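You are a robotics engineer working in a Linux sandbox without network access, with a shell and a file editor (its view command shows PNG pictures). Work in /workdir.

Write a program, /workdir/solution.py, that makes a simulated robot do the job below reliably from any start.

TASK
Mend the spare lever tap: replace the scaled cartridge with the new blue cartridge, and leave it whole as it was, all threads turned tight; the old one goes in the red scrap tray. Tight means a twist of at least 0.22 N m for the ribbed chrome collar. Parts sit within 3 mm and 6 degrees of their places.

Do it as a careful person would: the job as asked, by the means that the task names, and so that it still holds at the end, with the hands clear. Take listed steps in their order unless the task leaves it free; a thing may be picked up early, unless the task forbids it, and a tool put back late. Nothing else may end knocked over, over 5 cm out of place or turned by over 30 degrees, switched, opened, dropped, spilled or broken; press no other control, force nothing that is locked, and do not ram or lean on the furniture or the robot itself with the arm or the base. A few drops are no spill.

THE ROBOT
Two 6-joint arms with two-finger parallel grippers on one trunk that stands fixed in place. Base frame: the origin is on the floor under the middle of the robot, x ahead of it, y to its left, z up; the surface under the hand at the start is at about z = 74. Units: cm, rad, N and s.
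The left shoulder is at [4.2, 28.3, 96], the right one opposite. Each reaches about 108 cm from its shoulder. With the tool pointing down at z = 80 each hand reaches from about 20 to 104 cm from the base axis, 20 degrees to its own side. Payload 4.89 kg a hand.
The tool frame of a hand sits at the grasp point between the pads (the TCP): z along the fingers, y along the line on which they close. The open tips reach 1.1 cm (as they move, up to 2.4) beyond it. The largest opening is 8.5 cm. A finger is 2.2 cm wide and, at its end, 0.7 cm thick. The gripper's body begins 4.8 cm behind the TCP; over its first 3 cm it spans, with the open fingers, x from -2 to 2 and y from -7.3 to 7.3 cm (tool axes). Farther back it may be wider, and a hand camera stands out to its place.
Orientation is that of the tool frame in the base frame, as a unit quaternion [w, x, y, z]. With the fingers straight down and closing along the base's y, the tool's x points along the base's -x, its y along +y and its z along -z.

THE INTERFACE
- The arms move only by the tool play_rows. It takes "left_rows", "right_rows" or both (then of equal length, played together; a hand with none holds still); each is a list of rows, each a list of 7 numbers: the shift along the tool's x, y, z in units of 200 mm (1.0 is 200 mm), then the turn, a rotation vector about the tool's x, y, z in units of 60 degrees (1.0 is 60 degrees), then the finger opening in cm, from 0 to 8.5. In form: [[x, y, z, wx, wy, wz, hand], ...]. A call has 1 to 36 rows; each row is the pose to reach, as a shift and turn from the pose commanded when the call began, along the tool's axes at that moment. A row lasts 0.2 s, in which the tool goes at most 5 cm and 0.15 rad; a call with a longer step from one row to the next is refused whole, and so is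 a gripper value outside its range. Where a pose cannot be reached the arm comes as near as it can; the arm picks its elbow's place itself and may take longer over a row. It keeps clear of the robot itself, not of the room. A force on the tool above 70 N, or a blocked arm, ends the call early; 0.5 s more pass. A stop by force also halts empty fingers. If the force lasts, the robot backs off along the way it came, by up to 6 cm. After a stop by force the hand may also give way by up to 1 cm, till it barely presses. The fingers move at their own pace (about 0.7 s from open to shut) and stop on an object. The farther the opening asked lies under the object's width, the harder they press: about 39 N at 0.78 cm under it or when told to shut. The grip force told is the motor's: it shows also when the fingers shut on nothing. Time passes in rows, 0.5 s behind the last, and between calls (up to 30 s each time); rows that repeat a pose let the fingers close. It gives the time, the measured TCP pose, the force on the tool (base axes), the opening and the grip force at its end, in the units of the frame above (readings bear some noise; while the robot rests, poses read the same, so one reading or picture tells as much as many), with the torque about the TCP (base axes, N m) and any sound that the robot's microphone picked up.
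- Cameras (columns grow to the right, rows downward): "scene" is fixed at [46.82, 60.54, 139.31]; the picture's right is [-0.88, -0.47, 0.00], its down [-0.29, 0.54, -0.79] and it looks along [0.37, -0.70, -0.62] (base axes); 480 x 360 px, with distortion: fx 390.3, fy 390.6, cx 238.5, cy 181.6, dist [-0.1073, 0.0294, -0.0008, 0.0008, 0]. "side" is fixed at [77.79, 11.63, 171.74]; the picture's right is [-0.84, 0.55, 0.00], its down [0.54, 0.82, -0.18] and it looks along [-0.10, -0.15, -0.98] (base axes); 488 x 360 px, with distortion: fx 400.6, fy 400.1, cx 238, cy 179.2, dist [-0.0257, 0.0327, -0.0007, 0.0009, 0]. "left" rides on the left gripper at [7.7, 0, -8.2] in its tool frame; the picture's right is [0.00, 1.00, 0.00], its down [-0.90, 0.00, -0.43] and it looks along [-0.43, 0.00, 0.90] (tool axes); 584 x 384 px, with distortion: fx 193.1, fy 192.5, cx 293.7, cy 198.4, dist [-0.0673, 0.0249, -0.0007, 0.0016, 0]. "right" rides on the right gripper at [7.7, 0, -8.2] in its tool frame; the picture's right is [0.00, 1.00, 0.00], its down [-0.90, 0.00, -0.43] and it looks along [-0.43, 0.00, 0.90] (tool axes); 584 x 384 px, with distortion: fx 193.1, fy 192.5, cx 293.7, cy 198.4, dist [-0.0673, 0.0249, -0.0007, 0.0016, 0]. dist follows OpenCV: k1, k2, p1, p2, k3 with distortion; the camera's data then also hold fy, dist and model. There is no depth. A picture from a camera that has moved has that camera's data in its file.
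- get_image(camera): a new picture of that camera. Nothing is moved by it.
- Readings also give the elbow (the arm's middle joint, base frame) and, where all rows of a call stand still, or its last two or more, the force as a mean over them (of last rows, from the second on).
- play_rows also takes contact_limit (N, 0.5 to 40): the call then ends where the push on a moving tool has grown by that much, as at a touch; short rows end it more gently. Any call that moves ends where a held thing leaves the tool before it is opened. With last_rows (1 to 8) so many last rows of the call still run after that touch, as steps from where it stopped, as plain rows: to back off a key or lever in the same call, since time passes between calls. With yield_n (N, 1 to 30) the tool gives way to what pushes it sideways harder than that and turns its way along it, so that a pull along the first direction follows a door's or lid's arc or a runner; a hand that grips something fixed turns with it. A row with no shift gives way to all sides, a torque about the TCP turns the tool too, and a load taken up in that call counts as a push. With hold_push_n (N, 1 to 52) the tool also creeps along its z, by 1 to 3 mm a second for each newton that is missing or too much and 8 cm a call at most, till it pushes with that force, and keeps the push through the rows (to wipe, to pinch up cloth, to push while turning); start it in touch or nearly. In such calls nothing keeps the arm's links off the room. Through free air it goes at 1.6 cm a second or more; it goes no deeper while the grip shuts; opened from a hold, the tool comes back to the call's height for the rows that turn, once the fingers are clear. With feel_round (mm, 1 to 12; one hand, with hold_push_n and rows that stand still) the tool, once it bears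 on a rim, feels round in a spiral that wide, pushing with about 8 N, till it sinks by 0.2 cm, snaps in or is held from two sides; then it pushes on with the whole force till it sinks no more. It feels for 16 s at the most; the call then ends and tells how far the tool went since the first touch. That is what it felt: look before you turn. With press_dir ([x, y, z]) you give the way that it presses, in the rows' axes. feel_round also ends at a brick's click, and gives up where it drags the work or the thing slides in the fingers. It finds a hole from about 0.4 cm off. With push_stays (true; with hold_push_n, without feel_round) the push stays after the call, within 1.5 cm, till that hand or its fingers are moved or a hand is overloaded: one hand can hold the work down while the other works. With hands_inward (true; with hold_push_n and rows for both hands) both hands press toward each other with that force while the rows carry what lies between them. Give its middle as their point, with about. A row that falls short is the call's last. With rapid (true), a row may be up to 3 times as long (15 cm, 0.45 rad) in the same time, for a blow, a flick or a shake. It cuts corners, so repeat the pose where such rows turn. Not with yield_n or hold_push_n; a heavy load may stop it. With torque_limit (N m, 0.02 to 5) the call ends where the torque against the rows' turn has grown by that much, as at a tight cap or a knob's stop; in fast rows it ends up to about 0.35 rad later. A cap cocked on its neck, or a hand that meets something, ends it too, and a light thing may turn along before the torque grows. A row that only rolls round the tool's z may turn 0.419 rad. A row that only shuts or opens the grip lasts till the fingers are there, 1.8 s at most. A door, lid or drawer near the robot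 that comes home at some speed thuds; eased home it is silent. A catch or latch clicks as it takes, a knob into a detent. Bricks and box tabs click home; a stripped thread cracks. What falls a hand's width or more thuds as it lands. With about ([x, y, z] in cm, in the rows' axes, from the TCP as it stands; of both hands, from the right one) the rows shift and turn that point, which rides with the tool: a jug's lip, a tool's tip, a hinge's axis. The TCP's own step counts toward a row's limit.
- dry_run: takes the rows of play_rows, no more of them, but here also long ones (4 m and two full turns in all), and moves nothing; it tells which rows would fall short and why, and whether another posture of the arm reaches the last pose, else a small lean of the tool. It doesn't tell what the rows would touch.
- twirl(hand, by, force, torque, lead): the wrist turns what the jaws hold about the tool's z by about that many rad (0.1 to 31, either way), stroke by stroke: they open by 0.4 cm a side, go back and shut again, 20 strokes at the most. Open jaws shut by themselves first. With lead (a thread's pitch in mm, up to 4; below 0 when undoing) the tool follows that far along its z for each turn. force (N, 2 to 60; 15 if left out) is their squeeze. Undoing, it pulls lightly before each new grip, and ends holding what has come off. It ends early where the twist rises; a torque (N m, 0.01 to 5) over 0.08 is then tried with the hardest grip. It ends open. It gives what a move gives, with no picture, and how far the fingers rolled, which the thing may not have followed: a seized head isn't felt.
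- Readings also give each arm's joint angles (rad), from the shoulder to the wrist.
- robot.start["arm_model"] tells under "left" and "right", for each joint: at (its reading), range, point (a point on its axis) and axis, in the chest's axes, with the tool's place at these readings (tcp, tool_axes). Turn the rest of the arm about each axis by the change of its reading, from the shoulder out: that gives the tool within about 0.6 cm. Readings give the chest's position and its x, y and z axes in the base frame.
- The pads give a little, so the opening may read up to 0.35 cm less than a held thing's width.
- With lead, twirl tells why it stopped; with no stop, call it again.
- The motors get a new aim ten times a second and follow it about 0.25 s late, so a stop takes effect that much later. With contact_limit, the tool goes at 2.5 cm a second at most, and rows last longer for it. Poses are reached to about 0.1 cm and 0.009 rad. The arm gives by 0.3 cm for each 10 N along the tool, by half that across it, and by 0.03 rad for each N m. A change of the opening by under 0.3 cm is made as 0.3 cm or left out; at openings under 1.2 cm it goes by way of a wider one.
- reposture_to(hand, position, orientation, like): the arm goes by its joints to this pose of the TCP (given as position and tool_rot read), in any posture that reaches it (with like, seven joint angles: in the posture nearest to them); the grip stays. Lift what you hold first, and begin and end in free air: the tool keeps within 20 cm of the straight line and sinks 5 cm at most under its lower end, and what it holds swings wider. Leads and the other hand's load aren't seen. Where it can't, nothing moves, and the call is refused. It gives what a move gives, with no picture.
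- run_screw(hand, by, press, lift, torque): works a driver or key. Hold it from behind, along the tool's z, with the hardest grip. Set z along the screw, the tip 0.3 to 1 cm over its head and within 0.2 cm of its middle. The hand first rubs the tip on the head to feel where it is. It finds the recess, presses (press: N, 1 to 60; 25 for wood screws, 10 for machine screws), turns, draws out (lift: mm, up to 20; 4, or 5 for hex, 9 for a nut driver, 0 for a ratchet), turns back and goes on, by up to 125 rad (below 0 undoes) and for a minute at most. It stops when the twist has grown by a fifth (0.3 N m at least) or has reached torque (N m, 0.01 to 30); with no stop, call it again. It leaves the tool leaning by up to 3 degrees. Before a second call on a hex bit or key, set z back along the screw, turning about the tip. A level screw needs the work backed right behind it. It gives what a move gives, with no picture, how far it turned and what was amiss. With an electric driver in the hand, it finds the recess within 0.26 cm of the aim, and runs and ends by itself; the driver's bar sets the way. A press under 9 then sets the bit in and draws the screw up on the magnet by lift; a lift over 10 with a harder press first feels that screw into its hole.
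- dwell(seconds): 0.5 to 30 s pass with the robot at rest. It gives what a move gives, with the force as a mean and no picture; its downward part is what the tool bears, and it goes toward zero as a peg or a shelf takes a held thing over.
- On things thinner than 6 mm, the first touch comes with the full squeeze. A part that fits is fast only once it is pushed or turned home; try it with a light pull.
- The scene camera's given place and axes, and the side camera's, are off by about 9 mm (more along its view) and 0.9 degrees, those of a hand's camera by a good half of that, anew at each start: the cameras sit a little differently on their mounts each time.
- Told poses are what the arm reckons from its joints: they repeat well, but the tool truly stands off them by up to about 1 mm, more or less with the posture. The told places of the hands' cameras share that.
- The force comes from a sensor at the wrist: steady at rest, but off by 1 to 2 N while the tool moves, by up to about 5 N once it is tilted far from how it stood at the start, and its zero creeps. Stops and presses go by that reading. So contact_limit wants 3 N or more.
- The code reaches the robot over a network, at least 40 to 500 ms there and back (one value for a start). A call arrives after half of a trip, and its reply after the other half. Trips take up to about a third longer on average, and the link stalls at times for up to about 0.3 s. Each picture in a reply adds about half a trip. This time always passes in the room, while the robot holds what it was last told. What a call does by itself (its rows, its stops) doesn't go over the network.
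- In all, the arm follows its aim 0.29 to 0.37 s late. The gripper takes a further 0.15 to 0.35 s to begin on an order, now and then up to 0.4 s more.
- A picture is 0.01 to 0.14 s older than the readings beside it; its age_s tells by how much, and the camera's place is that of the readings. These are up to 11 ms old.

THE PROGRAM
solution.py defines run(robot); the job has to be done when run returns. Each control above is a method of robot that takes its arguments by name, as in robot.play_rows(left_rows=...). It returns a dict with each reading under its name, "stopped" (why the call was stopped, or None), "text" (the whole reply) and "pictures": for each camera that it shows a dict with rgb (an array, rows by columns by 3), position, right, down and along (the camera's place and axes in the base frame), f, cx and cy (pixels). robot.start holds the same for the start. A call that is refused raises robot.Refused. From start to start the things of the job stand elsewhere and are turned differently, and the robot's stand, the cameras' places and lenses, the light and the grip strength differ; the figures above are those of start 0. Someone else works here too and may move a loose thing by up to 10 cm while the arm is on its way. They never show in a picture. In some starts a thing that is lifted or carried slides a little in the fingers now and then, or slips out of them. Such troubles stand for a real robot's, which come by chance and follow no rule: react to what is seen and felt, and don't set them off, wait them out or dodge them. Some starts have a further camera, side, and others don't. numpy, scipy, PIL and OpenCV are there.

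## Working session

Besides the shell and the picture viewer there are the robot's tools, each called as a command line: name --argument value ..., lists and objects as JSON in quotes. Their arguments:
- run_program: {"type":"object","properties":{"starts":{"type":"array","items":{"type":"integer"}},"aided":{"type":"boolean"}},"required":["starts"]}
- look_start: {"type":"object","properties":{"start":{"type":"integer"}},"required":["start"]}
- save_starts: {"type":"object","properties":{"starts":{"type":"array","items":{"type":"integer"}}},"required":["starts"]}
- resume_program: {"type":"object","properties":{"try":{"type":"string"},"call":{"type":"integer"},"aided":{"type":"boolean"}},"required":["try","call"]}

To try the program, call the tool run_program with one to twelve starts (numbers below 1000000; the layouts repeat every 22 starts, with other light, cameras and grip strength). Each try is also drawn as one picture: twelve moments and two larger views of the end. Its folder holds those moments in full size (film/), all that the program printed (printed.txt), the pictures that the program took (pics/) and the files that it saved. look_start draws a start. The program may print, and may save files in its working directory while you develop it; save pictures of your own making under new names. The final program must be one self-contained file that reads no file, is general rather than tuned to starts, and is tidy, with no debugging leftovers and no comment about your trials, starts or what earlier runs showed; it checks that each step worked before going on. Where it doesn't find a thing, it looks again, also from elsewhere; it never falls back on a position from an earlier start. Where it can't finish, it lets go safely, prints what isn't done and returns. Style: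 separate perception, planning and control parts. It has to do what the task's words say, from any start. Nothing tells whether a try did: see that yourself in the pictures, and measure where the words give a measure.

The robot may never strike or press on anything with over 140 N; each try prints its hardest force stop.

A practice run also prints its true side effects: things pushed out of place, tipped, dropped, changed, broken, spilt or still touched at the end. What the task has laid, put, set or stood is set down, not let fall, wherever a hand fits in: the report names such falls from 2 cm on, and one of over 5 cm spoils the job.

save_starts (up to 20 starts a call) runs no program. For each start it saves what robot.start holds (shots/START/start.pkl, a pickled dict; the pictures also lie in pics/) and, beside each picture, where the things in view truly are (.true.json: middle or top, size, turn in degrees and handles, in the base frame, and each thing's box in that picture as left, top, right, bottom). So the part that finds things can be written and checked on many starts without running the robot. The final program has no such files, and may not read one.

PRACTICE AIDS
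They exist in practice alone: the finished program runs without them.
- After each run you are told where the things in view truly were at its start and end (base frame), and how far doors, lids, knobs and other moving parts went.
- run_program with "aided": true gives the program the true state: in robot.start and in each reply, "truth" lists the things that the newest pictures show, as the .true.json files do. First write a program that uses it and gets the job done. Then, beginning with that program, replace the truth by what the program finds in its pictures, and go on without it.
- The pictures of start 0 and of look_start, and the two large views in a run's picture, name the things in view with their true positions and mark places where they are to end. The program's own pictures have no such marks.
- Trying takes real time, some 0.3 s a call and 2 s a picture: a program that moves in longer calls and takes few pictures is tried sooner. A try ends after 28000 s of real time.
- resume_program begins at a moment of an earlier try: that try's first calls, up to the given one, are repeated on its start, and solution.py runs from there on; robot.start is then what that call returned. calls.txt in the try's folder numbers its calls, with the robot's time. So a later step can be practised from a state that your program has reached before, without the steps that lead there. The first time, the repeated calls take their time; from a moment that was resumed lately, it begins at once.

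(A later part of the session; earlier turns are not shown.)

```bash
cd /workdir && cat src/e_job.py; cat src/debug.py
```

```text
# ============================================================================
# The job
# ============================================================================

class Job:
    """The steps of the repair. Each one starts from what is known of the bench, so it can be tried again."""

    COLLAR_TORQUE = 0.4

    def __init__(self, robot):
        self.robot, self.bench = robot, Bench()
        self.hands = [Hand(Arm(robot, side), self.bench) for side in ("left", "right")]
        self.hand = self.arm = self.planner = None

    def run(self):
        steps = [("find the tap, the tray and the new cartridge", self.survey),
                 ("take the lever off", self.remove_lever),
                 ("unscrew the collar", self.remove_collar),
                 ("put the old cartridge in the scrap tray", self.scrap_old),
                 ("fit the new cartridge", self.fit_new),
                 ("screw the collar on tight", self.fit_collar),
                 ("fit the lever", self.fit_lever),
                 ("check the result", self.inspect)]
        for number, (task, step) in enumerate(steps):
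            if not self.attempt(task, step):
                print("Not done:", "; ".join(task for task, _ in steps[number:]))
                break
        else:
            print("Done: the new cartridge is fitted, the tap is whole and the old cartridge is in the tray.")
        self.attempt("take the hands away", self.withdraw, search=False)

    def attempt(self, task, step, search=True):
        """Run a step till it works, taking stock between the tries."""
        for tries in range(8):
            try:
                if tries and self.hand:
                    self.hand.take_stock(search)
                step()
                return True
            except Dropped as trouble:
                print(f"{task}: {trouble}")
                self.hand.note_drop()
            except (Trouble, self.robot.Refused) as trouble:
                print(f"{task}: {trouble}")
        return False

    # ---- Finding the things ------------------------------------------------

    def choose_hand(self, target):
        """Give the job to the hand whose shoulder is nearer, and move the other one aside."""
        self.hand, idle = sorted(self.hands, key=lambda hand: np.linalg.norm(hand.arm.kin.shoulder - target))
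        self.arm, self.planner = self.hand.arm, self.hand.planner
        self.move_aside(idle)

    def move_aside(self, hand):
        outward = np.sign(hand.arm.kin.shoulder[1])
        if hand.arm.position[2] < 108:
            hand.go(placed(hand.arm.aim, (*hand.arm.position[:2], 108)) if self.bench.tap is None
                    else hand.arm.kin.rolled((58, outward * 12, 112), 0))
        hand.go(tool_pose((45, outward * 45, 112), np.pi))

    def overview(self):
        """Find the board and the tray from above; returns the picture."""
        bench = self.bench
        pictures = self.robot.start["pictures"].values()
        guesses = [find_board(View(picture, white=table_tint(View(picture)))) for picture in pictures]
        places = [board[:3, 3] for board in guesses if board is not None]
        target = np.median(places, 0) if places else np.array([78, -1, BOARD_Z])
        for dx, dy in ((0, 0), (0, 0), (-8, 0), (0, 16), (0, -16), (6, 0)):
            self.choose_hand(target)
            y = np.clip(target[1], -20, 20) + dy
            self.hand.go(self.arm.kin.rolled((58 + dx, y, 112), 0, rad(20)))
            view = self.hand.look()
            board = find_board(view)
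            tray = None if board is None else find_tray(view, board, 26)
            if tray is None:
                continue
            target = board[:3, 3]
            spans = [np.linalg.norm(hand.arm.kin.shoulder - target) for hand in (self.hand, *self.hands)]
            if spans[0] < min(spans) + 1.5:
                bench.board = board @ turn(z=np.pi * (apply(inverse(board), tray[:3, 3])[1] > 0))
                bench.tray = tray
                return view
        raise Trouble("the board with the tray is not in sight")

    def circle_tap(self):
        """Pictures of the tap from above and from several sides."""
        kin, axis, views = self.arm.kin, self.bench.tap[:3, 3], []
        ahead = apply(turn(z=kin.heading(axis)), (1, 0, 0))
        facing = np.pi * (self.bench.tap[0, 0] > 0) - yaw_of(self.bench.tap)
        for roll, tilt, back, height in ((0, 0, 3, 22), (0, 0, 2, 18), (0, 20, 0, 18.5), (50, 0, 1, 18),
                                         (-50, 0, 1, 18), (140, 0, 1, 18)):
            tool = kin.rolled(axis - back * ahead + height * UP, 0, rad(tilt))
            tool = tool @ turn(z=rad(roll) + wrap(yaw_of(tool @ FLIP) + facing))
            if kin.spare([tool]) > Planner.SPARE:
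                self.hand.go(tool)
                views.append(self.hand.look())
        return views

    def survey(self):
        """Find everything, and on the way the true place of the hand's camera."""
        bench = self.bench
        views = [self.overview()]
        hand = self.hand
        bench.tap = bench.board @ shift(2)
        bench.parts = {name: bench.seat(name) for name in (LEVER, COLLAR, OLD)}
        for _ in range(3):
            views += self.circle_tap()
            for reach in (14, 5):
                hand.mount, bench.board, _, _ = calibrate(views, hand.mount, bench.board, None, reach)
            tap = find_tap(views, bench.board)
            if tap is None:
                continue
            for reach in (3, 2):
                hand.mount, bench.board, tap, misses = calibrate(views, hand.mount, bench.board, tap, reach)
            bench.move_tap(tap)
            if len(misses) >= 12 and np.median(np.abs(misses)) < 0.5:
                break
        else:
            raise Trouble("the tap's plate is not clearly in sight")
        bench.board = bench.board @ turn(z=np.pi * (bench.board[:3, 0] @ tap[:3, 0] < 0))
        bench.ring = find_ring(views[1], bench.board)
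        self.watch_tray(views[1])
        lever, share = fit_seated(LEVER, views[1:4], bench, bench.seat(LEVER))
        if share < SURE:
            raise Trouble("the lever is not on the tap")
        self.lever_turn = yaw_of(inverse(bench.tap) @ lever)
        bench.parts[LEVER] = bench.seat(LEVER) @ turn(z=self.lever_turn)
        new, share = find_loose(NEW, views[:4], bench, bench.board[:3, 3], 34)
        if share > SURE:
            bench.parts[NEW] = new
        else:
            hand.lose(NEW, apply(bench.board, (0, 20, 0)))
            hand.locate(NEW)

    def watch_tray(self, view):
        """Bring the tray's pose up to date, and return how far it has moved."""
        bench, before = self.bench, self.bench.tray
        tray = find_tray(view, before, 14)
        if tray is None:
            trays = (find_tray(view, before, 30) for view in self.hand.look_at(before[:3, 3], 24, 3))
            tray = next((tray for tray in trays if tray is not None), None)
        if tray is None:
            raise Trouble("the tray is not in sight")
        bench.tray = tray
        return gap(before, tray)[0]

    # ---- Work at the tap ---------------------------------------------------

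    def grip_on_tap(self, name, tool):
        """Grip a part on the tap, following the tap if it has shifted."""
        hand, before = self.hand, self.bench.tap
        hand.line_up(tool)
        hand.watch_tap(hand.look())
        hand.grip(name, self.bench.tap @ inverse(before) @ tool, WIDTH[name])
        self.arm.relax()

    def watch_seated(self, name):
        """Measure a part on the tap from above; returns its height over its seat and its turn."""
        hand, bench = self.hand, self.bench
        view = hand.look()
        T, share = fit_seated(name, [view], bench, bench.parts[name])
        if share < SURE:
            hand.lose(name, bench.tap[:3, 3])
            raise Trouble(f"the {name} is not on the tap")
        bench.parts[name] = T
        seen_with = bench.tap
        hand.watch_tap(view)
        bench.parts[name] = seen_with @ inverse(bench.tap) @ bench.parts[name]
        off = inverse(bench.seat(name)) @ bench.parts[name]
        return off[2, 3], yaw_of(off)

    def hold_over_tap(self, name):
        """Fetch a part and line it up, level, over the tap's axis; returns its height there over the board."""
        hand, arm = self.hand, self.arm
        if arm.load and not arm.load[0] == name:
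            hand.park()
        if not arm.load:
            hand.fetch(name)
        for tries in range(5):
            tool, cost = self.planner.over_tap(name, arm.load[1], arm.aim, tries == 0, self.lever_turn)
            if not np.isfinite(cost):
                hand.park()
                raise Trouble(f"the {name} is held in a way that does not reach the tap")
            distance, angle = gap(arm.pose, tool)
            if tries and distance < 0.3 and angle < 0.05:
                arm.glide([tool], exact=True)
                return
            hand.go(tool)
            hand.watch_tap(hand.watch_load())
        raise Trouble(f"the {name} keeps shifting in the jaws")

    def held_over_seat(self, name):
        """Height of the held part over its seat."""
        return apply(inverse(self.bench.seat(name)), (self.arm.pose @ self.arm.load[1])[:3, 3])[2]

    def leave_on_tap(self, name):
        """Note that the held part now sits on the tap's axis."""
        T = inverse(self.bench.tap) @ self.arm.pose @ self.arm.load[1]
        self.bench.parts[name] = self.bench.tap @ pose(T[2, 3] * UP, yaw_of(T) * UP)
        self.arm.load = None

    def missed(self, name):
        self.arm.relax()
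        self.hand.rise(HOVER[name] - SEAT[name] - self.held_over_seat(name))
        return Trouble(f"the {name} did not go on straight")

    def push_top(self, name, tool, opening, force):
        """Press on the top of a part on the tap with the finger tips; returns the top's height over the part's seat."""
        hand, arm, seat = self.hand, self.arm, self.bench.seat(name)
        top = SECTIONS[name][-1][2]
        tool = placed(tool, apply(seat, (0, 0, top + finger_reach(opening))))
        hand.go(raised(tool, 2.0), exact=True)
        arm.fingers(opening)
        arm.tare()
        touched = arm.touch(raised(tool, -1.0), 4)
        if touched:
            arm.press(force, 10)
        height = arm.position[2] - tool[2, 3]
        arm.relax()
        hand.rise(2.0 - height)
        if not touched:
            hand.lose(name, seat[:3, 3])
            raise Trouble(f"the {name} is not on the tap")
        return height

    # ---- Taking the tap apart ----------------------------------------------

    def remove_lever(self):
        hand, arm = self.hand, self.arm
        if self.bench.is_on_tap(LEVER):
            self.grip_on_tap(LEVER, self.planner.on_tap_grasp(LEVER))
            hand.take(LEVER)
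            arm.line(raised(arm.aim, 3.0), step=1.5)
            if arm.force[2] < -10:
                arm.line(raised(arm.aim, -3.0), step=0.2)
                self.leave_on_tap(LEVER)
                hand.let_go(LEVER)
                raise Trouble("the lever did not come off its stem")
            hand.watch_load()
        hand.stow(LEVER)

    def remove_collar(self):
        hand, arm = self.hand, self.arm
        if self.bench.is_on_tap(COLLAR):
            self.grip_on_tap(COLLAR, self.planner.on_tap_grasp(COLLAR, 2.7))
            rise = (inverse(self.bench.seat(COLLAR)) @ self.bench.parts[COLLAR])[2, 3]
            left = 2 * np.pi * (THREAD_TURNS + 0.07 - max(rise, 0) / THREAD_PITCH)
            for _ in range(16):
                if left < 0.3 and not arm.tug(6):
                    break
                roll = arm.kin.solve(arm.aim)["roll"][0]
                angle = min(max(left, 0.7), 5.4)
                if roll - angle < -2.8:
                    arm.fingers(6.2)
                    arm.roll(min(angle, 2.7) - roll, step=0.41)
                    arm.fingers(0)
                gain = angle / (2 * np.pi) * THREAD_PITCH
                arm.roll(-angle, gain, step=0.41, torque_limit=0.9)
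                self.bench.parts[COLLAR] = raised(self.bench.parts[COLLAR], gain)
                left -= angle
            else:
                hand.let_go(COLLAR)
                raise Trouble("the collar did not come free")
            self.bench.parts[COLLAR] = arm.pose @ inverse(top_grasp(COLLAR, GRIP_HEIGHT[COLLAR]).tool)
            hand.take(COLLAR)
            hand.lift()
        hand.stow(COLLAR)

    def scrap_old(self):
        hand, arm, bench = self.hand, self.arm, self.bench
        if bench.is_on_tap(OLD):
            self.grip_on_tap(OLD, self.planner.old_grasp())
            hand.take(OLD)
            arm.line(raised(arm.aim, SEAT[OLD] - self.held_over_seat(OLD) - 2.7), step=0.45)
            hand.watch_load()
        elif not arm.load:
            hand.fetch(OLD)
        shifted = np.inf
        for _ in range(5):
            tool, cost = self.planner.in_tray(arm.load[1], arm.aim)
            if not np.isfinite(cost):
                hand.park()
                raise Trouble("the old cartridge is held in a way that does not reach the tray")
            if shifted < 1:
                break
            hand.go(raised(tool, 3.0))
            view = hand.watch_load()
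            hide_solids(view, part_solids(OLD, arm.pose @ arm.load[1]))
            shifted = self.watch_tray(view)
        hand.set_down(tool)
        if not bench.in_tray(apply(bench.parts[OLD], MIDDLE[OLD]), 1.2):
            raise Trouble("the old cartridge is not in the tray")

    # ---- Putting the tap together ------------------------------------------

    def start_new(self):
        """Stand the new cartridge in the mouth of the bore, as deep as the finger tips allow."""
        hand, arm = self.hand, self.arm
        self.hold_over_tap(NEW)
        tips = apply(arm.aim, [(x, 0, finger_reach(arm.width)) for x in (-1.1, 1.1)])[:, 2].min()
        way = min(tips - self.bench.tap[2, 3] - BORE_TOP - 0.25, HOVER[NEW] - BORE_TOP + 1.3)
        deepest = raised(arm.aim, -way)
        arm.tare()
        arm.touch(deepest, 4, 0.2)
        if self.held_over_seat(NEW) > BORE_TOP - SEAT[NEW] - 0.3:
            raise self.missed(NEW)
        arm.touch(deepest, 18, 0.15)
        self.leave_on_tap(NEW)
        hand.let_go(NEW)

    def fit_new(self):
        hand, arm, bench = self.hand, self.arm, self.bench
        if not bench.is_on_tap(NEW):
            self.start_new()
        is_home = False
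        for _ in range(5):
            hand.line_up(self.planner.on_tap_grasp(NEW, 0, TOP_GRIP_HEIGHT))
            height, twist = self.watch_seated(NEW)
            if is_home and abs(twist) < rad(2.5):
                if self.push_top(NEW, arm.aim, 0, 35) < 0.15:
                    return
            self.grip_on_tap(NEW, self.planner.on_tap_grasp(NEW, -twist / 2, TOP_GRIP_HEIGHT + max(-height, 0)))
            start = arm.position[2]
            if abs(twist) > 0.005:
                arm.roll(twist, step=0.1, torque_limit=0.5)
            arm.press(24, 12)
            height += arm.position[2] - start
            is_home = height < 0.5
            bench.parts[NEW] = bench.seat(NEW) @ shift(z=0 if is_home else height)
            arm.relax()
            hand.let_go(NEW)
        raise Trouble("the new cartridge does not go home")

    def start_collar(self):
        """Set the collar on its thread and give it the first part of a turn."""
        hand, arm = self.hand, self.arm
        self.hold_over_tap(COLLAR)
        arm.tare()
        arm.touch(raised(arm.aim, -self.held_over_seat(COLLAR)), 4, 0.3)
        arm.press(5, 5)
        if self.held_over_seat(COLLAR) > SHORT_OF_SEAT[COLLAR] - 0.1:
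            raise self.missed(COLLAR)
        arm.swing(self.bench.tap[:3, 3], 1.0, torque_limit=0.25)
        self.leave_on_tap(COLLAR)
        hand.let_go(COLLAR)

    def fit_collar(self):
        hand, arm, bench = self.hand, self.arm, self.bench
        if not bench.is_on_tap(COLLAR):
            self.start_collar()
        rise = (inverse(bench.seat(COLLAR)) @ bench.parts[COLLAR])[2, 3]
        height = GRIP_HEIGHT[COLLAR] + np.clip(rise, 0, THREAD_TURNS * THREAD_PITCH) - rise
        self.grip_on_tap(COLLAR, self.planner.on_tap_grasp(COLLAR, -2.5, height))
        for _ in range(3):
            if not arm.roll(5.0, -5.0 / (2 * np.pi) * THREAD_PITCH, step=0.41, torque_limit=0.2):
                break
            arm.fingers(6.2)
            arm.roll(-5.0, step=0.41)
            arm.fingers(0)
        tight = any(arm.twirl(12, force=30, lead=10 * THREAD_PITCH, torque=self.COLLAR_TORQUE) for _ in range(2))
        bench.parts[COLLAR] = bench.seat(COLLAR)
        hand.let_go(COLLAR)
        hand.line_up(self.planner.on_tap_grasp(COLLAR))
        height, _ = self.watch_seated(COLLAR)
        if not tight or height > 0.25:
            self.remove_collar()
            raise Trouble("the collar did not run down tight")

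    def start_lever(self):
        """Slide the lever onto the stem, and keep hold of it."""
        arm = self.arm
        self.hold_over_tap(LEVER)
        arm.tare()
        arm.touch(raised(arm.aim, -self.held_over_seat(LEVER)), 4, 0.2)
        arm.press(12, 8)
        if self.held_over_seat(LEVER) > SHORT_OF_SEAT[LEVER] - 0.1:
            raise self.missed(LEVER)
        self.leave_on_tap(LEVER)

    def snap_lever(self):
        """Press the gripped lever home and let go of it; returns whether it stayed on under a pull."""
        arm = self.arm
        arm.press(36, 10)
        arm.relax()
        is_fast = arm.tug(6)
        if not is_fast:
            arm.press(10, 8)
            arm.relax()
        self.hand.let_go(LEVER)
        self.bench.parts[LEVER] = placed(self.bench.parts[LEVER], self.bench.seat(LEVER)[:3, 3])
        return is_fast

    def fit_lever(self):
        hand, arm = self.hand, self.arm
        is_fast = False
        if not self.bench.is_on_tap(LEVER):
            self.start_lever()
            is_fast = self.snap_lever()
        for _ in range(4):
            hand.line_up(self.planner.on_tap_grasp(LEVER))
            height, twist = self.watch_seated(LEVER)
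            if is_fast and height < 0.3 and abs(twist - self.lever_turn) < rad(3):
                return
            if not is_fast:
                self.push_top(LEVER, arm.aim, 2.0, 50)
            self.grip_on_tap(LEVER, self.planner.on_tap_grasp(LEVER))
            if abs(twist - self.lever_turn) > rad(2):
                arm.roll(twist - self.lever_turn, step=0.01, torque_limit=0.4)
            is_fast = self.snap_lever()
        raise Trouble("the lever does not snap on straight")

    # ---- The end -----------------------------------------------------------

    def inspect(self):
        """Make sure that the old cartridge is still in the tray."""
        hand, bench = self.hand, self.bench
        if self.arm.load or not bench.in_tray(apply(bench.parts[OLD], MIDDLE[OLD]), 1.2):
            self.scrap_old()
        for view in hand.look_at(apply(bench.parts[OLD], MIDDLE[OLD]), 14, 1):
            self.watch_tray(view)
            hand.watch(OLD)
        if not bench.in_tray(apply(bench.parts[OLD], MIDDLE[OLD]), 1.2):
            raise Trouble("the old cartridge is not in the tray")

    def withdraw(self):
        """Set down whatever is still held, and take the hand away from the bench."""
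        if self.hand is not None:
            if self.arm.load:
                self.hand.park()
            elif self.planner.room([self.arm.aim], self.arm.width)[0] < 0.3:
                self.hand.back_out(min(self.arm.width + 1.5, 8.5))
            self.move_aside(self.hand)


def run(robot):
    Job(robot).run()
import pickle, time, traceback
np.set_printoptions(suppress=True,precision=2,linewidth=160)
class D: n=0; truth={}; calls=0; job=None; t=0
NM={LEVER:'chrome tap lever',COLLAR:'ribbed chrome collar',NEW:'new blue cartridge',OLD:'scaled cartridge'}
CEN={LEVER:(3.35,0,1.55),COLLAR:(0,0,1.4),NEW:(0,0,3.05),OLD:(0,0,3.05)}
_log=open('log.txt','w')
def log(*a): print('[%d %.0fs]'%(D.calls,D.t),*a,file=_log,flush=True)
def ps(T): return 'None' if T is None else '%s y%.1f t%.1f'%(T[:3,3],np.degrees(yaw_of(T)),np.degrees(tilt_of(T)))
def err(name,T):
    t=D.truth.get(NM[name])
    if t is None or T is None: return ''
    return 'ERR %s tilt %s yaw %s'%(apply(T,CEN[name])-t['centre'],t['tilt'],t['yaw']-90)
def fmt(x):
    if isinstance(x,np.ndarray): return ps(x) if x.shape==(4,4) else str(x)
    if isinstance(x,float): return '%.3f'%x
    if isinstance(x,tuple): return '('+', '.join(map(fmt,x))+')'
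    return str(x) if isinstance(x,(str,int,bool,np.bool_,type(None))) else '.'
def trace(owner,fn,args=(),state=False,part=None):
    f=getattr(owner,fn) if not isinstance(owner,dict) else owner[fn]
    def g(*a,**k):
        t=time.process_time(); r=f(*a,**k); x=''
        if state: arm=D.job.arm; x='| at %s w%.2f F%s Tz%.2f'%(arm.position,arm.width,arm.force,arm.torque[2])
        if part is not None: x+=err(a[0],r[0] if isinstance(r,tuple) else r)
        log(fn,*[fmt(a[i]) for i in args if i<len(a)],'->',fmt(r),x,'%.1fs'%(time.process_time()-t) if time.process_time()-t>1 else ''); return r
    if isinstance(owner,dict): owner[fn]=g
    else: setattr(owner,fn,g)
for fn in ('find_loose','follow_part','find_held','fit_seated','find_on_tap'): trace(globals(),fn,(0,),part=True)
for fn in ('find_tap','follow_tap','find_tray','find_ring'): trace(globals(),fn)
for fn in ('turn_over','parking','fitting_grasp','is_parked','old_grasp'): trace(Planner,fn,(1,))
for fn in ('touch','press','twirl','swing'): trace(Arm,fn,(1,2) if fn!='touch' else (2,),True)
for fn in ('grip','take','let_go'): trace(Hand,fn,(1,),True)
trace(Arm,'tug',(1,),True)
for fn in ('push_top','watch_seated','held_over_seat'): trace(Job,fn,(1,),True)
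_look=Hand.look
def look(self):
    import copy
    pic=self.arm.picture(); keep=self.arm.picture; self.arm.picture=lambda:pic
    v=_look(self); del self.arm.picture; D.n+=1
    pickle.dump(dict(pic=dict(pic),pose=self.arm.pose,w=self.arm.width,truth=dict(D.truth),side=self.arm.side,mount=self.mount,white=self.white,bench=dict(copy.deepcopy(vars(self.bench))),load=self.arm.load),open('%03d.pkl'%D.n,'wb'))
    log('look',D.n); return v
Hand.look=look
_att=Job.attempt
def attempt(self,task,step,**k):
    def st():
        log('=====',task)
        try: step()
        except Exception as e: log('!!!!!',type(e).__name__,e,[f.name for f in traceback.extract_tb(e.__traceback__) if f.name not in('g','st')],self.arm and self.arm.position); raise
    return _att(self,task,st,**k)
Job.attempt=attempt
# deliberate test drops
INJECT=1
_glide=Arm.glide
def glide(self,way,exact=False):
    h=D.job.hand
    if INJECT and h and h.arm.load and len(way)>3 and h.arm is self:
        D.carries+=1
        if D.carries in D.plan:
            k=max(1,int(len(way)*D.rng.random()**1.3)); _glide(self,way[:k]); log('INJECT',h.arm.load[0],self.position)
            keep=self.opening; self.opening=min(8.5,self.width+1.6)
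            rest=[T for T in way[k:k+1]]; rest=[T for T in rest if gap(self.aim,T)[0]<3 and gap(self.aim,T)[1]<0.14]
            self.play([self.aim]*3+rest); self.settle(1.0); self.fingers(0); self.aim=self.pose.copy(); raise Dropped('test drop')
    return _glide(self,way,exact)
Arm.glide=glide
_press=Arm.press
def press(self,force,*a,**k):
    if INJECT and force==36 and D.weak: force=12
    return _press(self,force,*a,**k)
Arm.press=press
def run(robot):
    D.rng=np.random.default_rng(int(np.sum(robot.start['pictures']['scene']['rgb'],dtype=np.int64))); D.carries=0; D.weak=D.rng.random()<0.6
    D.plan=set(D.rng.choice(np.arange(1,7+INJECT),INJECT,replace=False).tolist())
    class W:
        def __getattr__(s,k):
            f=getattr(robot,k)
            if k in('start','Refused'): return f
            def g(**kw):
                r=f(**kw); D.calls+=1; D.t=r.get('time',D.t) or D.t
                for t in r.get('truth',[]): D.truth[t['name']]=t
                for l in r['text'].split('\n'):
                    if l.startswith(('heard','fingers rolled')): log('   ',l)
                if r.get('stopped') and 'force on the tool changed' not in r['stopped']: log('    stopped:',r['stopped'][:90])
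                return r
            return g
    D.job=Job(W()); D.job.run(); print('calls',D.calls,'time',D.t,'cpu %.0f'%time.process_time())
```

```bash
cd /workdir && cat src/c_plan.py
```

```text
# ============================================================================
# Planning
# ============================================================================

Grasp = namedtuple("Grasp", "tool width cost", defaults=[0.0])

# Heights over a part's underside: of the TCP in a grasp from above, and of the pads in the other grasps.
GRIP_HEIGHT = {LEVER: 2.45, COLLAR: 2.4, OLD: 3.7, NEW: 3.7}
TOP_GRIP_HEIGHT = 4.75
HOLD_HEIGHTS = {LEVER: (0.9, 1.7), COLLAR: (1.1, 1.8), OLD: (1.8, 2.5), NEW: (1.8, 2.5)}

# Heights over the board at which the parts are lined up with the tap, and at which they are let go on it.
HOVER = {NEW: 9.9, COLLAR: 14.0, LEVER: 14.0}
LET_GO = {NEW: 8.5, COLLAR: 8.1, LEVER: 11.1}


class Kinematics:
    """Reach and link positions of one arm, from the robot's own arm model."""

    def __init__(self, start, side):
        model = start["arm_model"][side]
        points = np.array(model["point"]) + start["chest position"]
        across = unit(np.array(model["axis"][1]))
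        outward = unit(np.array(model["axis"][5]))
        tcp = np.array(model["tcp"]) + start["chest position"]
        tool_z = unit(np.array(model["tool_axes"][2]))

        def in_plane(v):
            return float(np.linalg.norm(v - across * (v @ across)))

        self.shoulder = points[0]
        self.upper = in_plane(points[3] - points[1])
        self.fore = in_plane(points[4] - points[3])
        self.offset = float((points[5] - points[0]) @ across)
        self.wrist = abs(float((points[6] - points[5]) @ outward))
        self.hand = float((tcp - points[5]) @ tool_z)
        self.roll_limit = model["range"][6][1] - 0.08

    def solve(self, poses):
        """Spare reach, wrist roll, heading of the arm and its joints' places for an array of poses."""
        poses = np.asarray(poses).reshape(-1, 4, 4)
        x, z = poses[:, :3, 0], poses[:, :3, 2]
        outer = poses[:, :3, 3] - self.hand * z
        d = outer - self.shoulder
        radius = np.maximum(np.hypot(d[:, 0], d[:, 1]), abs(self.offset) + 1)
        heading = np.arctan2(d[:, 1], d[:, 0]) - np.arcsin(self.offset / radius)
        ahead = np.stack([np.cos(heading), np.sin(heading), 0 * heading], 1)
        across = np.cross(UP, ahead)
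        link = np.cross(z, across)
        regular = np.linalg.norm(link, axis=1)
        link = unit(link)
        inner = outer - self.wrist * link
        end = inner - self.offset * across
        r, h = np.sum((end - self.shoulder) * ahead, 1), end[:, 2] - self.shoulder[2]
        span = np.hypot(r, h)
        cosine = (self.upper ** 2 + span ** 2 - self.fore ** 2) / (2 * self.upper * span)
        rise = np.arctan2(h, r) + np.arccos(np.clip(cosine, -1, 1))
        elbow = self.shoulder + self.upper * (np.cos(rise)[:, None] * ahead + np.sin(rise)[:, None] * UP)
        roll = np.arctan2(np.sum(np.cross(-link, x) * z, 1), np.sum(-link * x, 1))
        spare = np.minimum(self.upper + self.fore - span, span - 28)
        spare = np.where((np.abs(roll) < self.roll_limit) & (regular > 0.4), spare, -10)
        return dict(spare=spare, roll=roll, heading=heading, outer=outer, inner=inner, end=end, elbow=elbow)

    def spare(self, poses):
        return float(self.solve(poses)["spare"].min())

    def heading(self, position):
        return float(self.solve(tool_pose(position, 0))["heading"][0])

    def rolled(self, position, roll, tilt=0.0):
        """Pose with the given wrist roll, the fingers leaning away from the shoulder by `tilt`."""
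        heading = self.heading(position)
        lean = -tilt * np.array([-np.sin(heading), np.cos(heading), 0])
        return tool_pose(position, heading + np.pi - roll, lean)

    def between(self, A, B, step, angle, least=1):
        """Poses from A (left out) to B that turn the way the wrist can."""
        leans, yaws = [], []
        for T, state in zip((A, B), self.solve([A, B])["heading"]):
            upright = T @ FLIP
            leans.append(lean_of(upright[:3, 2]))
            yaws.append(state + np.pi + wrap(yaw_of(upright) - state - np.pi))
        distance, swing = gap(A, B)
        if swing < 0.5 and abs(yaws[1] - yaws[0]) > 5.5 and self.solve([A, B])["roll"].prod() > 0:
            yaws[1] = yaws[0] + wrap(yaws[1] - yaws[0])
        swing = np.linalg.norm(leans[1] - leans[0]) + abs(yaws[1] - yaws[0])
        count = int(max(least, np.ceil(distance / step), np.ceil(swing / angle)))
        s = np.arange(1, count + 1)[:, None] / count
        rotation = (Rotation.from_rotvec(leans[0] + s * (leans[1] - leans[0]))
                    * Rotation.from_rotvec((yaws[0] + s * (yaws[1] - yaws[0])) * UP))
        poses = np.tile(np.eye(4), (count, 1, 1))
        poses[:, :3, :3] = rotation.as_matrix() @ FLIP[:3, :3]
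        poses[:, :3, 3] = A[:3, 3] + s * (B[:3, 3] - A[:3, 3])
        return list(poses)


def hand_spheres(opening):
    """Spheres (x, y, z, radius) that cover the gripper and its camera, in the tool frame."""
    half, tip = opening / 2, finger_reach(opening)
    spheres = [(7.7, 0, -8.2, 2.4), (5.0, 0, -10.5, 2.0), (-4.8, 0, -10.0, 2.4), (-4.8, 0, -12.5, 2.4),
               (0, 0, -7.0, 2.4), (0, 0, -10.0, 4.2), (0, 0, -14.0, 4.5), (0, 0, -19.0, 5.0)]
    for side in (-1, 1):
        for x in (-0.7, 0.7):
            spheres += [(x, side * (half + 0.35), tip - 0.45, 0.45), (x, side * (half + 0.5), tip - 1.5, 0.6),
                        (x, side * (half + 0.8), tip - 2.8, 0.85)]
        spheres += [(0, side * (half + 1.3), tip - 4.6, 1.4), (0, side * (half + 1.6), tip - 6.6, 1.8),
                    (0, side * 3.5, -7.0, 2.2)]
    return np.array(spheres, float)


def part_spheres(name, T):
    """Spheres that roughly fill a part at a pose."""
    spheres = [(0, 0, 0.5, 0.5)] + [(x, 0, 2.5, 0.8) for x in (3.0, 4.3, 5.6, 6.9, 8.1) * (name == LEVER)]
    for radius, low, high in SECTIONS[name]:
        angles = np.arange(0, 2 * np.pi, 1.1 / radius)
        spheres += [((radius - 0.5) * np.cos(a), (radius - 0.5) * np.sin(a), z, 0.5)
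                    for z in {low + 0.5, high - 0.5} for a in angles]
    spheres = np.array(spheres)
    return np.column_stack([apply(T, spheres[:, :3]), spheres[:, 3]])


def clearance(poses, spheres, solids):
    """Least distance from the solids of spheres that ride on each of many poses."""
    centres = spheres[:, :3] @ poses[:, :3, :3].transpose(0, 2, 1) + poses[:, None, :3, 3]
    return np.min([(solid.distance(centres) - spheres[:, 3]).min(1) for solid in solids], 0)


def turn_between(poses, T):
    """A measure of the turn from a pose to each of many: the angle's square for small ones, 4 at the most."""
    return 3 - np.einsum("nij,ij->n", poses[:, :3, :3], T[:3, :3])


def opening_for(width, is_tight=False):
    return width + 1.0 if is_tight else float(np.clip(width + 2.2, 3.5, 8.3))


def top_grasp(name, height, tilt=0.0, spin=0.0):
    """The tool in a part's frame: from above, with the TCP on its axis, tilted toward the hand's camera."""
    return Grasp(pose((0, 0, height + 0.8 * abs(np.sin(tilt))), spin * UP) @ turn(y=tilt) @ FLIP, WIDTH[name])


def fitting_grasps(name):
    """Grasps in which a loose part can be brought to its place."""
    if name == LEVER:
        return [top_grasp(name, GRIP_HEIGHT[name], 0, spin) for spin in (0, np.pi)]
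    tilts = [0] if name == COLLAR else rad(np.arange(-20, 26, 5))
    return [top_grasp(name, GRIP_HEIGHT[name], tilt) for tilt in tilts]


@functools.lru_cache
def turning_grasps(name):
    """Grasps from all sides, in which a fallen part can be taken and turned over. Those with a cost are makeshifts."""
    lengthwise, endwise = turn(z=np.pi / 2), turn(x=np.pi / 2)
    holds = [(shift(z=height), WIDTH[name], 0) for height in HOLD_HEIGHTS[name]]
    if name == LEVER:
        holds += [(shift(z=0.7) @ lengthwise, WIDTH[name], 0), (shift(4.2, 0, 2.55) @ endwise, 0.6, 0),
                  (shift(6.8, 0, 2.7) @ endwise, 0.5, 2), (shift(z=1.4) @ endwise, 2.8, 2),
                  (shift(3.9, 0, 2.55), 1.73, 2), (shift(6.8, 0, 2.7), 1.73, 3)]
    elif name == COLLAR:
        holds += [(shift(z=1.42) @ endwise, 2.85, 2)]
    else:
        holds += [(shift(z=5.9), 1.0, 3), (shift(z=3.2) @ endwise, 6.4, 3)]
    grasps, solids = [], part_solids(name, np.eye(4))
    for (frame, width, cost), depth, angle, spin in itertools.product(
            holds, (0.9, 0.45), np.arange(32) * np.pi / 16, (0, np.pi)):
        tool = frame @ turn(y=angle) @ turn(z=spin) @ FLIP @ shift(z=depth - finger_reach(width))
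        poses = np.array([tool, tool @ shift(z=-2)])
        if all(clearance(poses, hand_spheres(opening_for(width, tight)), solids).min() > 0.1 for tight in (True, False)):
            grasps.append(Grasp(tool, width, cost + 3 * (depth < 0.9)))
    return grasps


def spun(name, T):
    """The poses that a part cannot be told from by its shape."""
    if name == LEVER:
        return T[None]
    level = T @ turn(z=np.arctan2(-T[2, 1], -T[2, 0]))
    return np.array([level @ turn(z=angle) for angle in np.arange(24) * np.pi / 12])


def shortest_path(cost, first, last, rise):
    """Cheapest path through a grid of steps by heights, as pairs of indices, and its cost."""
    index = np.arange(cost.size).reshape(cost.shape)
    rows, columns = cost.shape
    links = []
    for di, dj in ((0, 1), (1, 0), (1, 1), (1, -1), (1, 2), (1, -2), (2, 1), (2, -1)):
        a = index[:rows - di, max(0, -dj):columns - max(0, dj)].ravel()
        b = a + di * columns + dj
        links.append((np.hypot(di, rise * dj) * (cost.flat[a] + cost.flat[b]) / 2, a, b))
    weights, a, b = map(np.concatenate, zip(*links))
    totals, before = dijkstra(csr_matrix((weights, (a, b)), (cost.size,) * 2), False, index[0, first], True)
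    path = [index[-1, last]]
    while before[path[-1]] >= 0:
        path.append(before[path[-1]])
    return np.unravel_index(path[::-1], cost.shape), totals[path[0]]


class Planner:
    """Finds poses and ways for one arm that are within reach and clear of the bench."""

    SPARE, APPROACH, BARRED = 0.25, 4.5, 1e6

    def __init__(self, kinematics, bench):
        self.kin, self.bench = kinematics, bench
        self.failed = []

    def room(self, poses, opening, load=None, without=()):
        """Least distance of the arm, the hand and its load from the things, for each pose."""
        poses = np.asarray(poses).reshape(-1, 4, 4)
        spheres = np.vstack([hand_spheres(opening)] + ([part_spheres(*load)] if load else []))
        state, solids = self.kin.solve(poses), self.bench.solids(without)
        links = np.stack([state["outer"], state["inner"],
                          *(state["end"] + s * (state["elbow"] - state["end"]) for s in (0, 0.25, 0.5, 0.75))], 1)
        return np.minimum(clearance(poses, spheres, solids),
                          np.min([solid.distance(links).min(1) for solid in solids], 0) - 6.5)

    def way(self, start, goal, opening, load=None):
        """Poses along a clear way between two free poses, or None. A load is kept low."""
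        least = min(0.4, self.room([start, goal], opening, load).min() - 0.2)
        spare = min(self.SPARE, self.kin.spare([start, goal])) - 0.15
        low, high = sorted([start[2, 3], goal[2, 3]])
        heights = np.arange(low, max(high + 4, BOARD_Z + 24), 0.5)
        ends = [int(np.argmin(np.abs(heights - T[2, 3]))) for T in (start, goal)]
        middle = self.kin.between(start, goal, 99, 99, 2)[0]
        for back, aside in ((0, 0), (6, 0), (3, 8), (3, -8), (14, 0), (8, 16), (8, -16)):
            offset = apply(turn(z=self.kin.heading(middle[:3, 3])), (-back, aside, 0))
            corners = [start, shift(*offset) @ middle, goal]
            track = np.array([start] + [T for A, B in zip(corners, corners[1:])
                                        for T in self.kin.between(A, placed(B, (*B[:2, 3], A[2, 3])), 1.0, 0.065)])
            poses = np.repeat(track[:, None], len(heights), 1)
            poses[:, :, 2, 3] = heights
            poses[0, ends[0]], poses[-1, ends[1]] = start, goal
            room = self.room(poses, opening, load).reshape(poses.shape[:2])
            state = self.kin.solve(poses)
            cost = 1 + 25 * np.maximum(1.5 - room, 0) ** 2 + (0.25 if load else 0) * (heights - low)
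            cost[(room < least) | (state["spare"].reshape(room.shape) < spare)] = 10 * self.BARRED
            path, total = shortest_path(cost, *ends, 0.5)
            if total < self.BARRED and np.abs(np.diff(state["roll"].reshape(room.shape)[path])).max() < 1:
                return list(poses[path][1:])
        return None

    def lift(self, tool, opening, load):
        """Height by which to raise a part that has just been gripped, so that it comes clear."""
        heights = np.arange(1.2, 8, 0.3)
        clear = self.room([raised(tool, height) for height in heights], opening, load) > 0.7
        return heights[np.argmax(clear)]

    def effort(self, tools, name, width, is_tight=False):
        """Cost of opening or shutting the jaws about a part at each of many tool poses; infinite where it can't be."""
        shape = tools.shape[:-2]
        tools = tools.reshape(-1, 4, 4)
        cost = np.full(len(tools), np.inf)
        tilt = np.arccos(np.clip(-tools[:, 2, 2], -1, 1))
        backs = tools @ shift(z=-self.APPROACH)
        spare = np.min([self.kin.solve(poses)["spare"] for poses in (tools, backs, shift(z=1.5) @ tools)], 0)
        k = np.flatnonzero((spare > self.SPARE) & (tilt < rad(62)))
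        floor = self.bench.solids(only=("floor", "plate"))
        k = k[clearance(tools[k], hand_spheres(width), floor) > 0.1]
        if len(k):
            opening = opening_for(width, is_tight)
            sides = clearance(tools[k], hand_spheres(opening), self.bench.solids(("floor", name)))
            room = np.minimum(*(self.room(poses[k], opening, None, (name,)) for poses in (tools, backs)))
            cost[k] = np.where(room > 0.1, (tilt[k] / 0.6) ** 2 + 1.5 / (0.2 + np.abs(sides)) + 0.5 / (0.3 + spare[k])
                               + 0.03 * self.kin.solve(tools[k])["roll"] ** 2, np.inf)
        for T in self.failed:
            same = (np.linalg.norm(tools[:, :3, 3] - T[:3, 3], axis=1) < 2)
            cost += 3 * (same & (turn_between(tools, T) < 0.15))
        return cost.reshape(shape)

    def opening(self, tool, name, width):
        """The widest useful opening of the jaws about a part for which there is room."""
        for opening in np.linspace(opening_for(width), opening_for(width, True), 7):
            if self.room([tool, tool @ shift(z=-2)], opening, None, (name,)).min() > 0.3:
                break
        return float(opening)

    def on_tap_grasp(self, name, roll=0.0, height=None):
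        """The tool from straight above about a part on the tap, at about a wrist roll."""
        T = self.bench.parts[name]
        if name != LEVER:
            return self.kin.rolled(apply(T, (0, 0, height or GRIP_HEIGHT[name])), roll)
        tools = np.array([T @ grasp.tool for grasp in fitting_grasps(name)])
        return tools[np.argmin(np.abs(self.kin.solve(tools)["roll"]))]

    def over_tap(self, name, held, near, may_spin=True, lever_turn=0.0):
        """Tool pose that holds a part level over the tap's axis, and its cost.

        Round parts may be spun to suit the arm.
        """
        T = self.bench.tap @ pose(HOVER[name] * UP, lever_turn * UP)
        if name != LEVER:
            T = placed(turn(z=yaw_of(near @ held)), T[:3, 3])
        angles = np.arange(-18, 18) * np.pi / 18 if may_spin and name != LEVER else [0]
        tools = np.array([T @ turn(z=angle) for angle in angles]) @ inverse(held)
        state = self.kin.solve(tools)
        cost = self.effort(shift(z=LET_GO[name] - HOVER[name]) @ tools, name, WIDTH[name])
        cost += np.where(state["spare"] > self.SPARE, 0.2 * turn_between(tools, near) + 0.4 * state["roll"] ** 2, np.inf)
        return tools[np.argmin(cost)], cost.min()

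    def in_tray(self, held, near):
        """Tool pose that sets the old cartridge on the tray's floor, standing or lying, and its cost."""
        rest = np.eye(4) if held[2, 2] < -0.8 else ON_SIDE @ turn(z=-np.arctan2(held[2, 1], held[2, 0]))
        offsets = np.array(list(itertools.product((-1.5, 0, 1.5), (-2, 0, 2))))
        parts = np.array([self.bench.tray @ pose((x, y, TRAY_FLOOR), (0, 0, yaw)) @ shift(-3 * rest[0, 2]) @ rest
                          for x, y in offsets for yaw in np.arange(36) * np.pi / 18])
        tools = parts @ inverse(held)
        cost = self.effort(tools, OLD, WIDTH[OLD]) + 0.2 * turn_between(tools, near)
        room = clearance(parts, part_spheres(OLD, np.eye(4)), self.bench.solids(("floor", OLD)))
        cost += np.where(room > 0.5, 1 / np.maximum(room, 0.5), np.inf)
        return tools[np.argmin(cost)], cost.min()

    def old_grasp(self):
        """The least tilted grasp of the old cartridge in the tap that also reaches into the tray."""
        T = self.bench.parts[OLD]
        options = []
        for tilt in rad(np.arange(0, 26, 5)):
            tool = self.kin.rolled(apply(T, (0, 0, TOP_GRIP_HEIGHT + 0.8 * np.sin(tilt))), 0, tilt)
            options.append((min(self.in_tray(inverse(tool) @ T, tool)[1], 20) + 2 * tilt, tool))
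        return min(options, key=lambda option: option[0])[1]

    def fitting_grasp(self, name):
        """The best tool pose at which to take a loose part to its place, or None."""
        grasps = fitting_grasps(name) + [grasp for grasp in turning_grasps(name) if name == OLD and not grasp.cost]
        tools = spun(name, self.bench.parts[name])[None] @ np.array([grasp.tool for grasp in grasps])[:, None]
        picks = self.effort(tools, name, WIDTH[name], True)
        options = [(np.inf, None)]
        for k in np.argsort(picks.min(1))[:24]:
            if np.isfinite(picks[k].min()):
                tool, held = tools[k, np.argmin(picks[k])], inverse(grasps[k].tool)
                _, cost = self.in_tray(held, tool) if name == OLD else self.over_tap(name, held, tool)
                options.append((picks[k].min() + cost + (k >= len(fitting_grasps(name))), tool))
        return min(options, key=lambda option: option[0])[1]

    def spots(self, name, wanted, spacing, count):
        """Places on the board that are well within reach, with up to `wanted` cm of room, near the tap."""
        points = grid_on(self.bench.board, (-9.5, -27), (9.5, 27), 1.0).reshape(-1, 3)
        free = np.min([solid.distance(points + UP) for solid in self.bench.solids(("floor", name))], 0)
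        spare = self.kin.solve([self.kin.rolled(point + 3 * UP, 0) for point in points])["spare"]
        score = np.minimum(free, wanted) + 0.25 * np.minimum(spare, 10) - 9 * (spare < 0.8) - 9 * (free < 3.2)
        score -= 0.12 * np.linalg.norm(points - self.bench.tap[:3, 3], axis=1)
        chosen = []
        for _ in range(count):
            chosen.append(points[np.argmax(score)])
            score[np.linalg.norm(points - chosen[-1], axis=1) < spacing] = -np.inf
        return chosen

    def site_costs(self, name, parts):
        """Cost of each of many poses for leaving a part there."""
        spheres = part_spheres(name, np.eye(4))
        room = clearance(parts, spheres, self.bench.solids(("floor", name)))
        on_green = [self.bench.on_board(apply(T, spheres[:, :3]), 1.2).all() for T in parts]
        return np.where(room > 0.8, 4 / np.clip(room, 0.8, 4) + 0.8 * np.logical_not(on_green), np.inf)

    def parking(self, name, held, near):
        """Tool pose that stands a held part on the board, out of the way."""
        yaw = yaw_of(near @ held)
        parts = np.array([pose(spot, (0, 0, yaw + angle)) for spot in self.spots(name, 5, 2, 25)
                          for angle in np.arange(-12, 12) * np.pi / 12])
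        tools = parts @ inverse(held)
        cost = self.effort(shift(z=0.3) @ tools, name, WIDTH[name]) + self.site_costs(name, parts)
        cost += 0.2 * turn_between(tools, near) - 0.1 * np.minimum(self.kin.solve(tools)["spare"], 10)
        cost += 0.06 * np.linalg.norm(parts[:, :2, 3] - self.bench.tap[:2, 3], axis=1)
        return tools[np.argmin(cost)] if np.isfinite(cost.min()) else None

    def right_below(self, tool, name, held):
        """Tool pose that sets a part down on the nearest free spot just as it is held."""
        spots = np.array(self.spots(name, 6, 3, 20))
        points = apply(tool @ held, SHAPES[name].patches)
        tools = np.array([shift(*spot - (*points[:, :2].mean(0), points[:, 2].min())) @ tool for spot in spots])
        return tools[np.argmin(np.minimum(self.effort(tools, name, WIDTH[name]), 99) + 0.05 * np.arange(len(spots)))]

    def is_parked(self, name):
        """Whether a loose part stands upright and free."""
        T = self.bench.parts[name]
        room = clearance(T[None], part_spheres(name, np.eye(4)), self.bench.solids(("floor", name)))[0]
        return tilt_of(T) < 0.3 and T[2, 3] < BOARD_Z + 0.6 and room > 0.5 and not self.bench.in_tray(T[:3, 3])

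    def leaning(self, name, parts, tool, most):
        """Tool poses that set a part down leaning by up to `most`, so that it falls into the given poses."""
        tools = parts @ tool
        leans = np.array([lean_of(-T[:3, 2]) for T in tools])
        size = np.linalg.norm(leans, axis=1, keepdims=True) + 1e-9
        motions = np.column_stack([parts[:, :3, 3] * 0, -leans * np.clip(size - 0.55, 0, most) / size])
        pivots = motion_matrices(np.column_stack([parts[:, :3, 3], 0 * leans]))
        parts_now = pivots @ motion_matrices(motions) @ np.linalg.inv(pivots) @ parts
        lowest = (parts_now[:, 2, :3] @ SHAPES[name].points[::23].T).min(1) + parts_now[:, 2, 3]
        parts_now[:, 2, 3] += BOARD_Z - lowest
        return parts_now @ tool, np.linalg.norm(motions, axis=1)

    def turn_over(self, name):
        """The first move toward standing a part upright on a free spot, or None.

        A move is a tool pose to take it at, its width there, a tool pose to leave it at and the pose that it gets.
        """
        here = spun(name, self.bench.parts[name])
        firsts = [(self.effort(here @ grasp.tool, name, grasp.width, True) + grasp.cost, grasp)
                  for grasp in turning_grasps(name)]
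        firsts.sort(key=lambda first: first[0].min())
        firsts, grasps = zip(*[first for rank, first in enumerate(firsts) if rank < 20 or not first[1].cost])
        parts = np.array([pose(spot, (0, 0, yaw)) @ shift(-2 * rest[0, 2]) @ rest
                          for spot in self.spots(name, 9, 7, 4) for rest in RESTS[name] for yaw in np.arange(16) * np.pi / 8])
        upright, site_costs = parts[:, 2, 2] > 0.9, self.site_costs(name, parts)
        most = np.where(upright & (name in (LEVER, COLLAR)), 0.6, 0.12)[:, None]
        takes, puts, tools = [], [], []
        for grasp in grasps:
            takes.append(self.effort(parts @ grasp.tool, name, grasp.width) + grasp.cost)
            options = [self.leaning(name, parts, grasp.tool, share * most) for share in (0, 0.5, 1)]
            costs = np.array([self.effort(poses, name, grasp.width) + 8 * lean ** 2 for poses, lean in options])
            puts.append(costs.min(0) + site_costs)
            tools.append(np.array([poses for poses, _ in options])[costs.argmin(0), np.arange(len(parts))])
        firsts, takes, puts = map(np.array, (firsts, takes, puts))
        ready = np.min([self.effort(parts @ grasp.tool, name, grasp.width) for grasp in fitting_grasps(name)], 0)
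        onward = np.where(upright, np.minimum(ready, 6), np.inf)
        for _ in range(2):
            onward = np.where(upright, onward, 3 + (takes + (puts + onward).min(1, keepdims=True)).min(0))
        total = firsts.min(1, keepdims=True) + puts + onward
        if not np.isfinite(total.min()):
            return None
        g, site = np.unravel_index(np.argmin(total), total.shape)
        return here[np.argmin(firsts[g])] @ grasps[g].tool, grasps[g].width, tools[g][site], parts[site]

    def vantages(self, target, distance, count, load=None):
        """Tool poses from which the hand's camera sees a point from different sides."""
        options = []
        for roll, tilt, extra in itertools.product(rad([0, 55, -55, 110, -110, 160, -160]), (0, 0.35, 0.6), (0, 4, 8)):
            tool = self.kin.rolled(target, roll, tilt) @ shift(z=-distance - extra)
            options.append((tool, apply(tool, (7.7, 0, -8.2)), 0.15 * tilt + 0.02 * extra + 0.02 * abs(roll)))
        tools, eyes, cost = map(np.array, zip(*options))
        sight = target + np.linspace(0.2, 1, 16)[:, None, None] * (eyes - target)
        cost += 0.4 * (np.min([solid.distance(sight) for solid in self.bench.solids()], (0, 1)) < 0.8)
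        cost[(self.kin.solve(tools)["spare"] < 2 * self.SPARE) | (self.room(tools, 8.5, load) < 1.5)] = np.inf
        directions, apart, chosen = unit(eyes - target), np.full(len(tools), 0.6), []
        while len(chosen) < count and np.isfinite(cost.min()):
            k = np.argmin(cost - apart)
            chosen.append(tools[k])
            apart, cost[k] = np.minimum(apart, np.linalg.norm(directions - directions[k], axis=1)), np.inf
        return chosen
```

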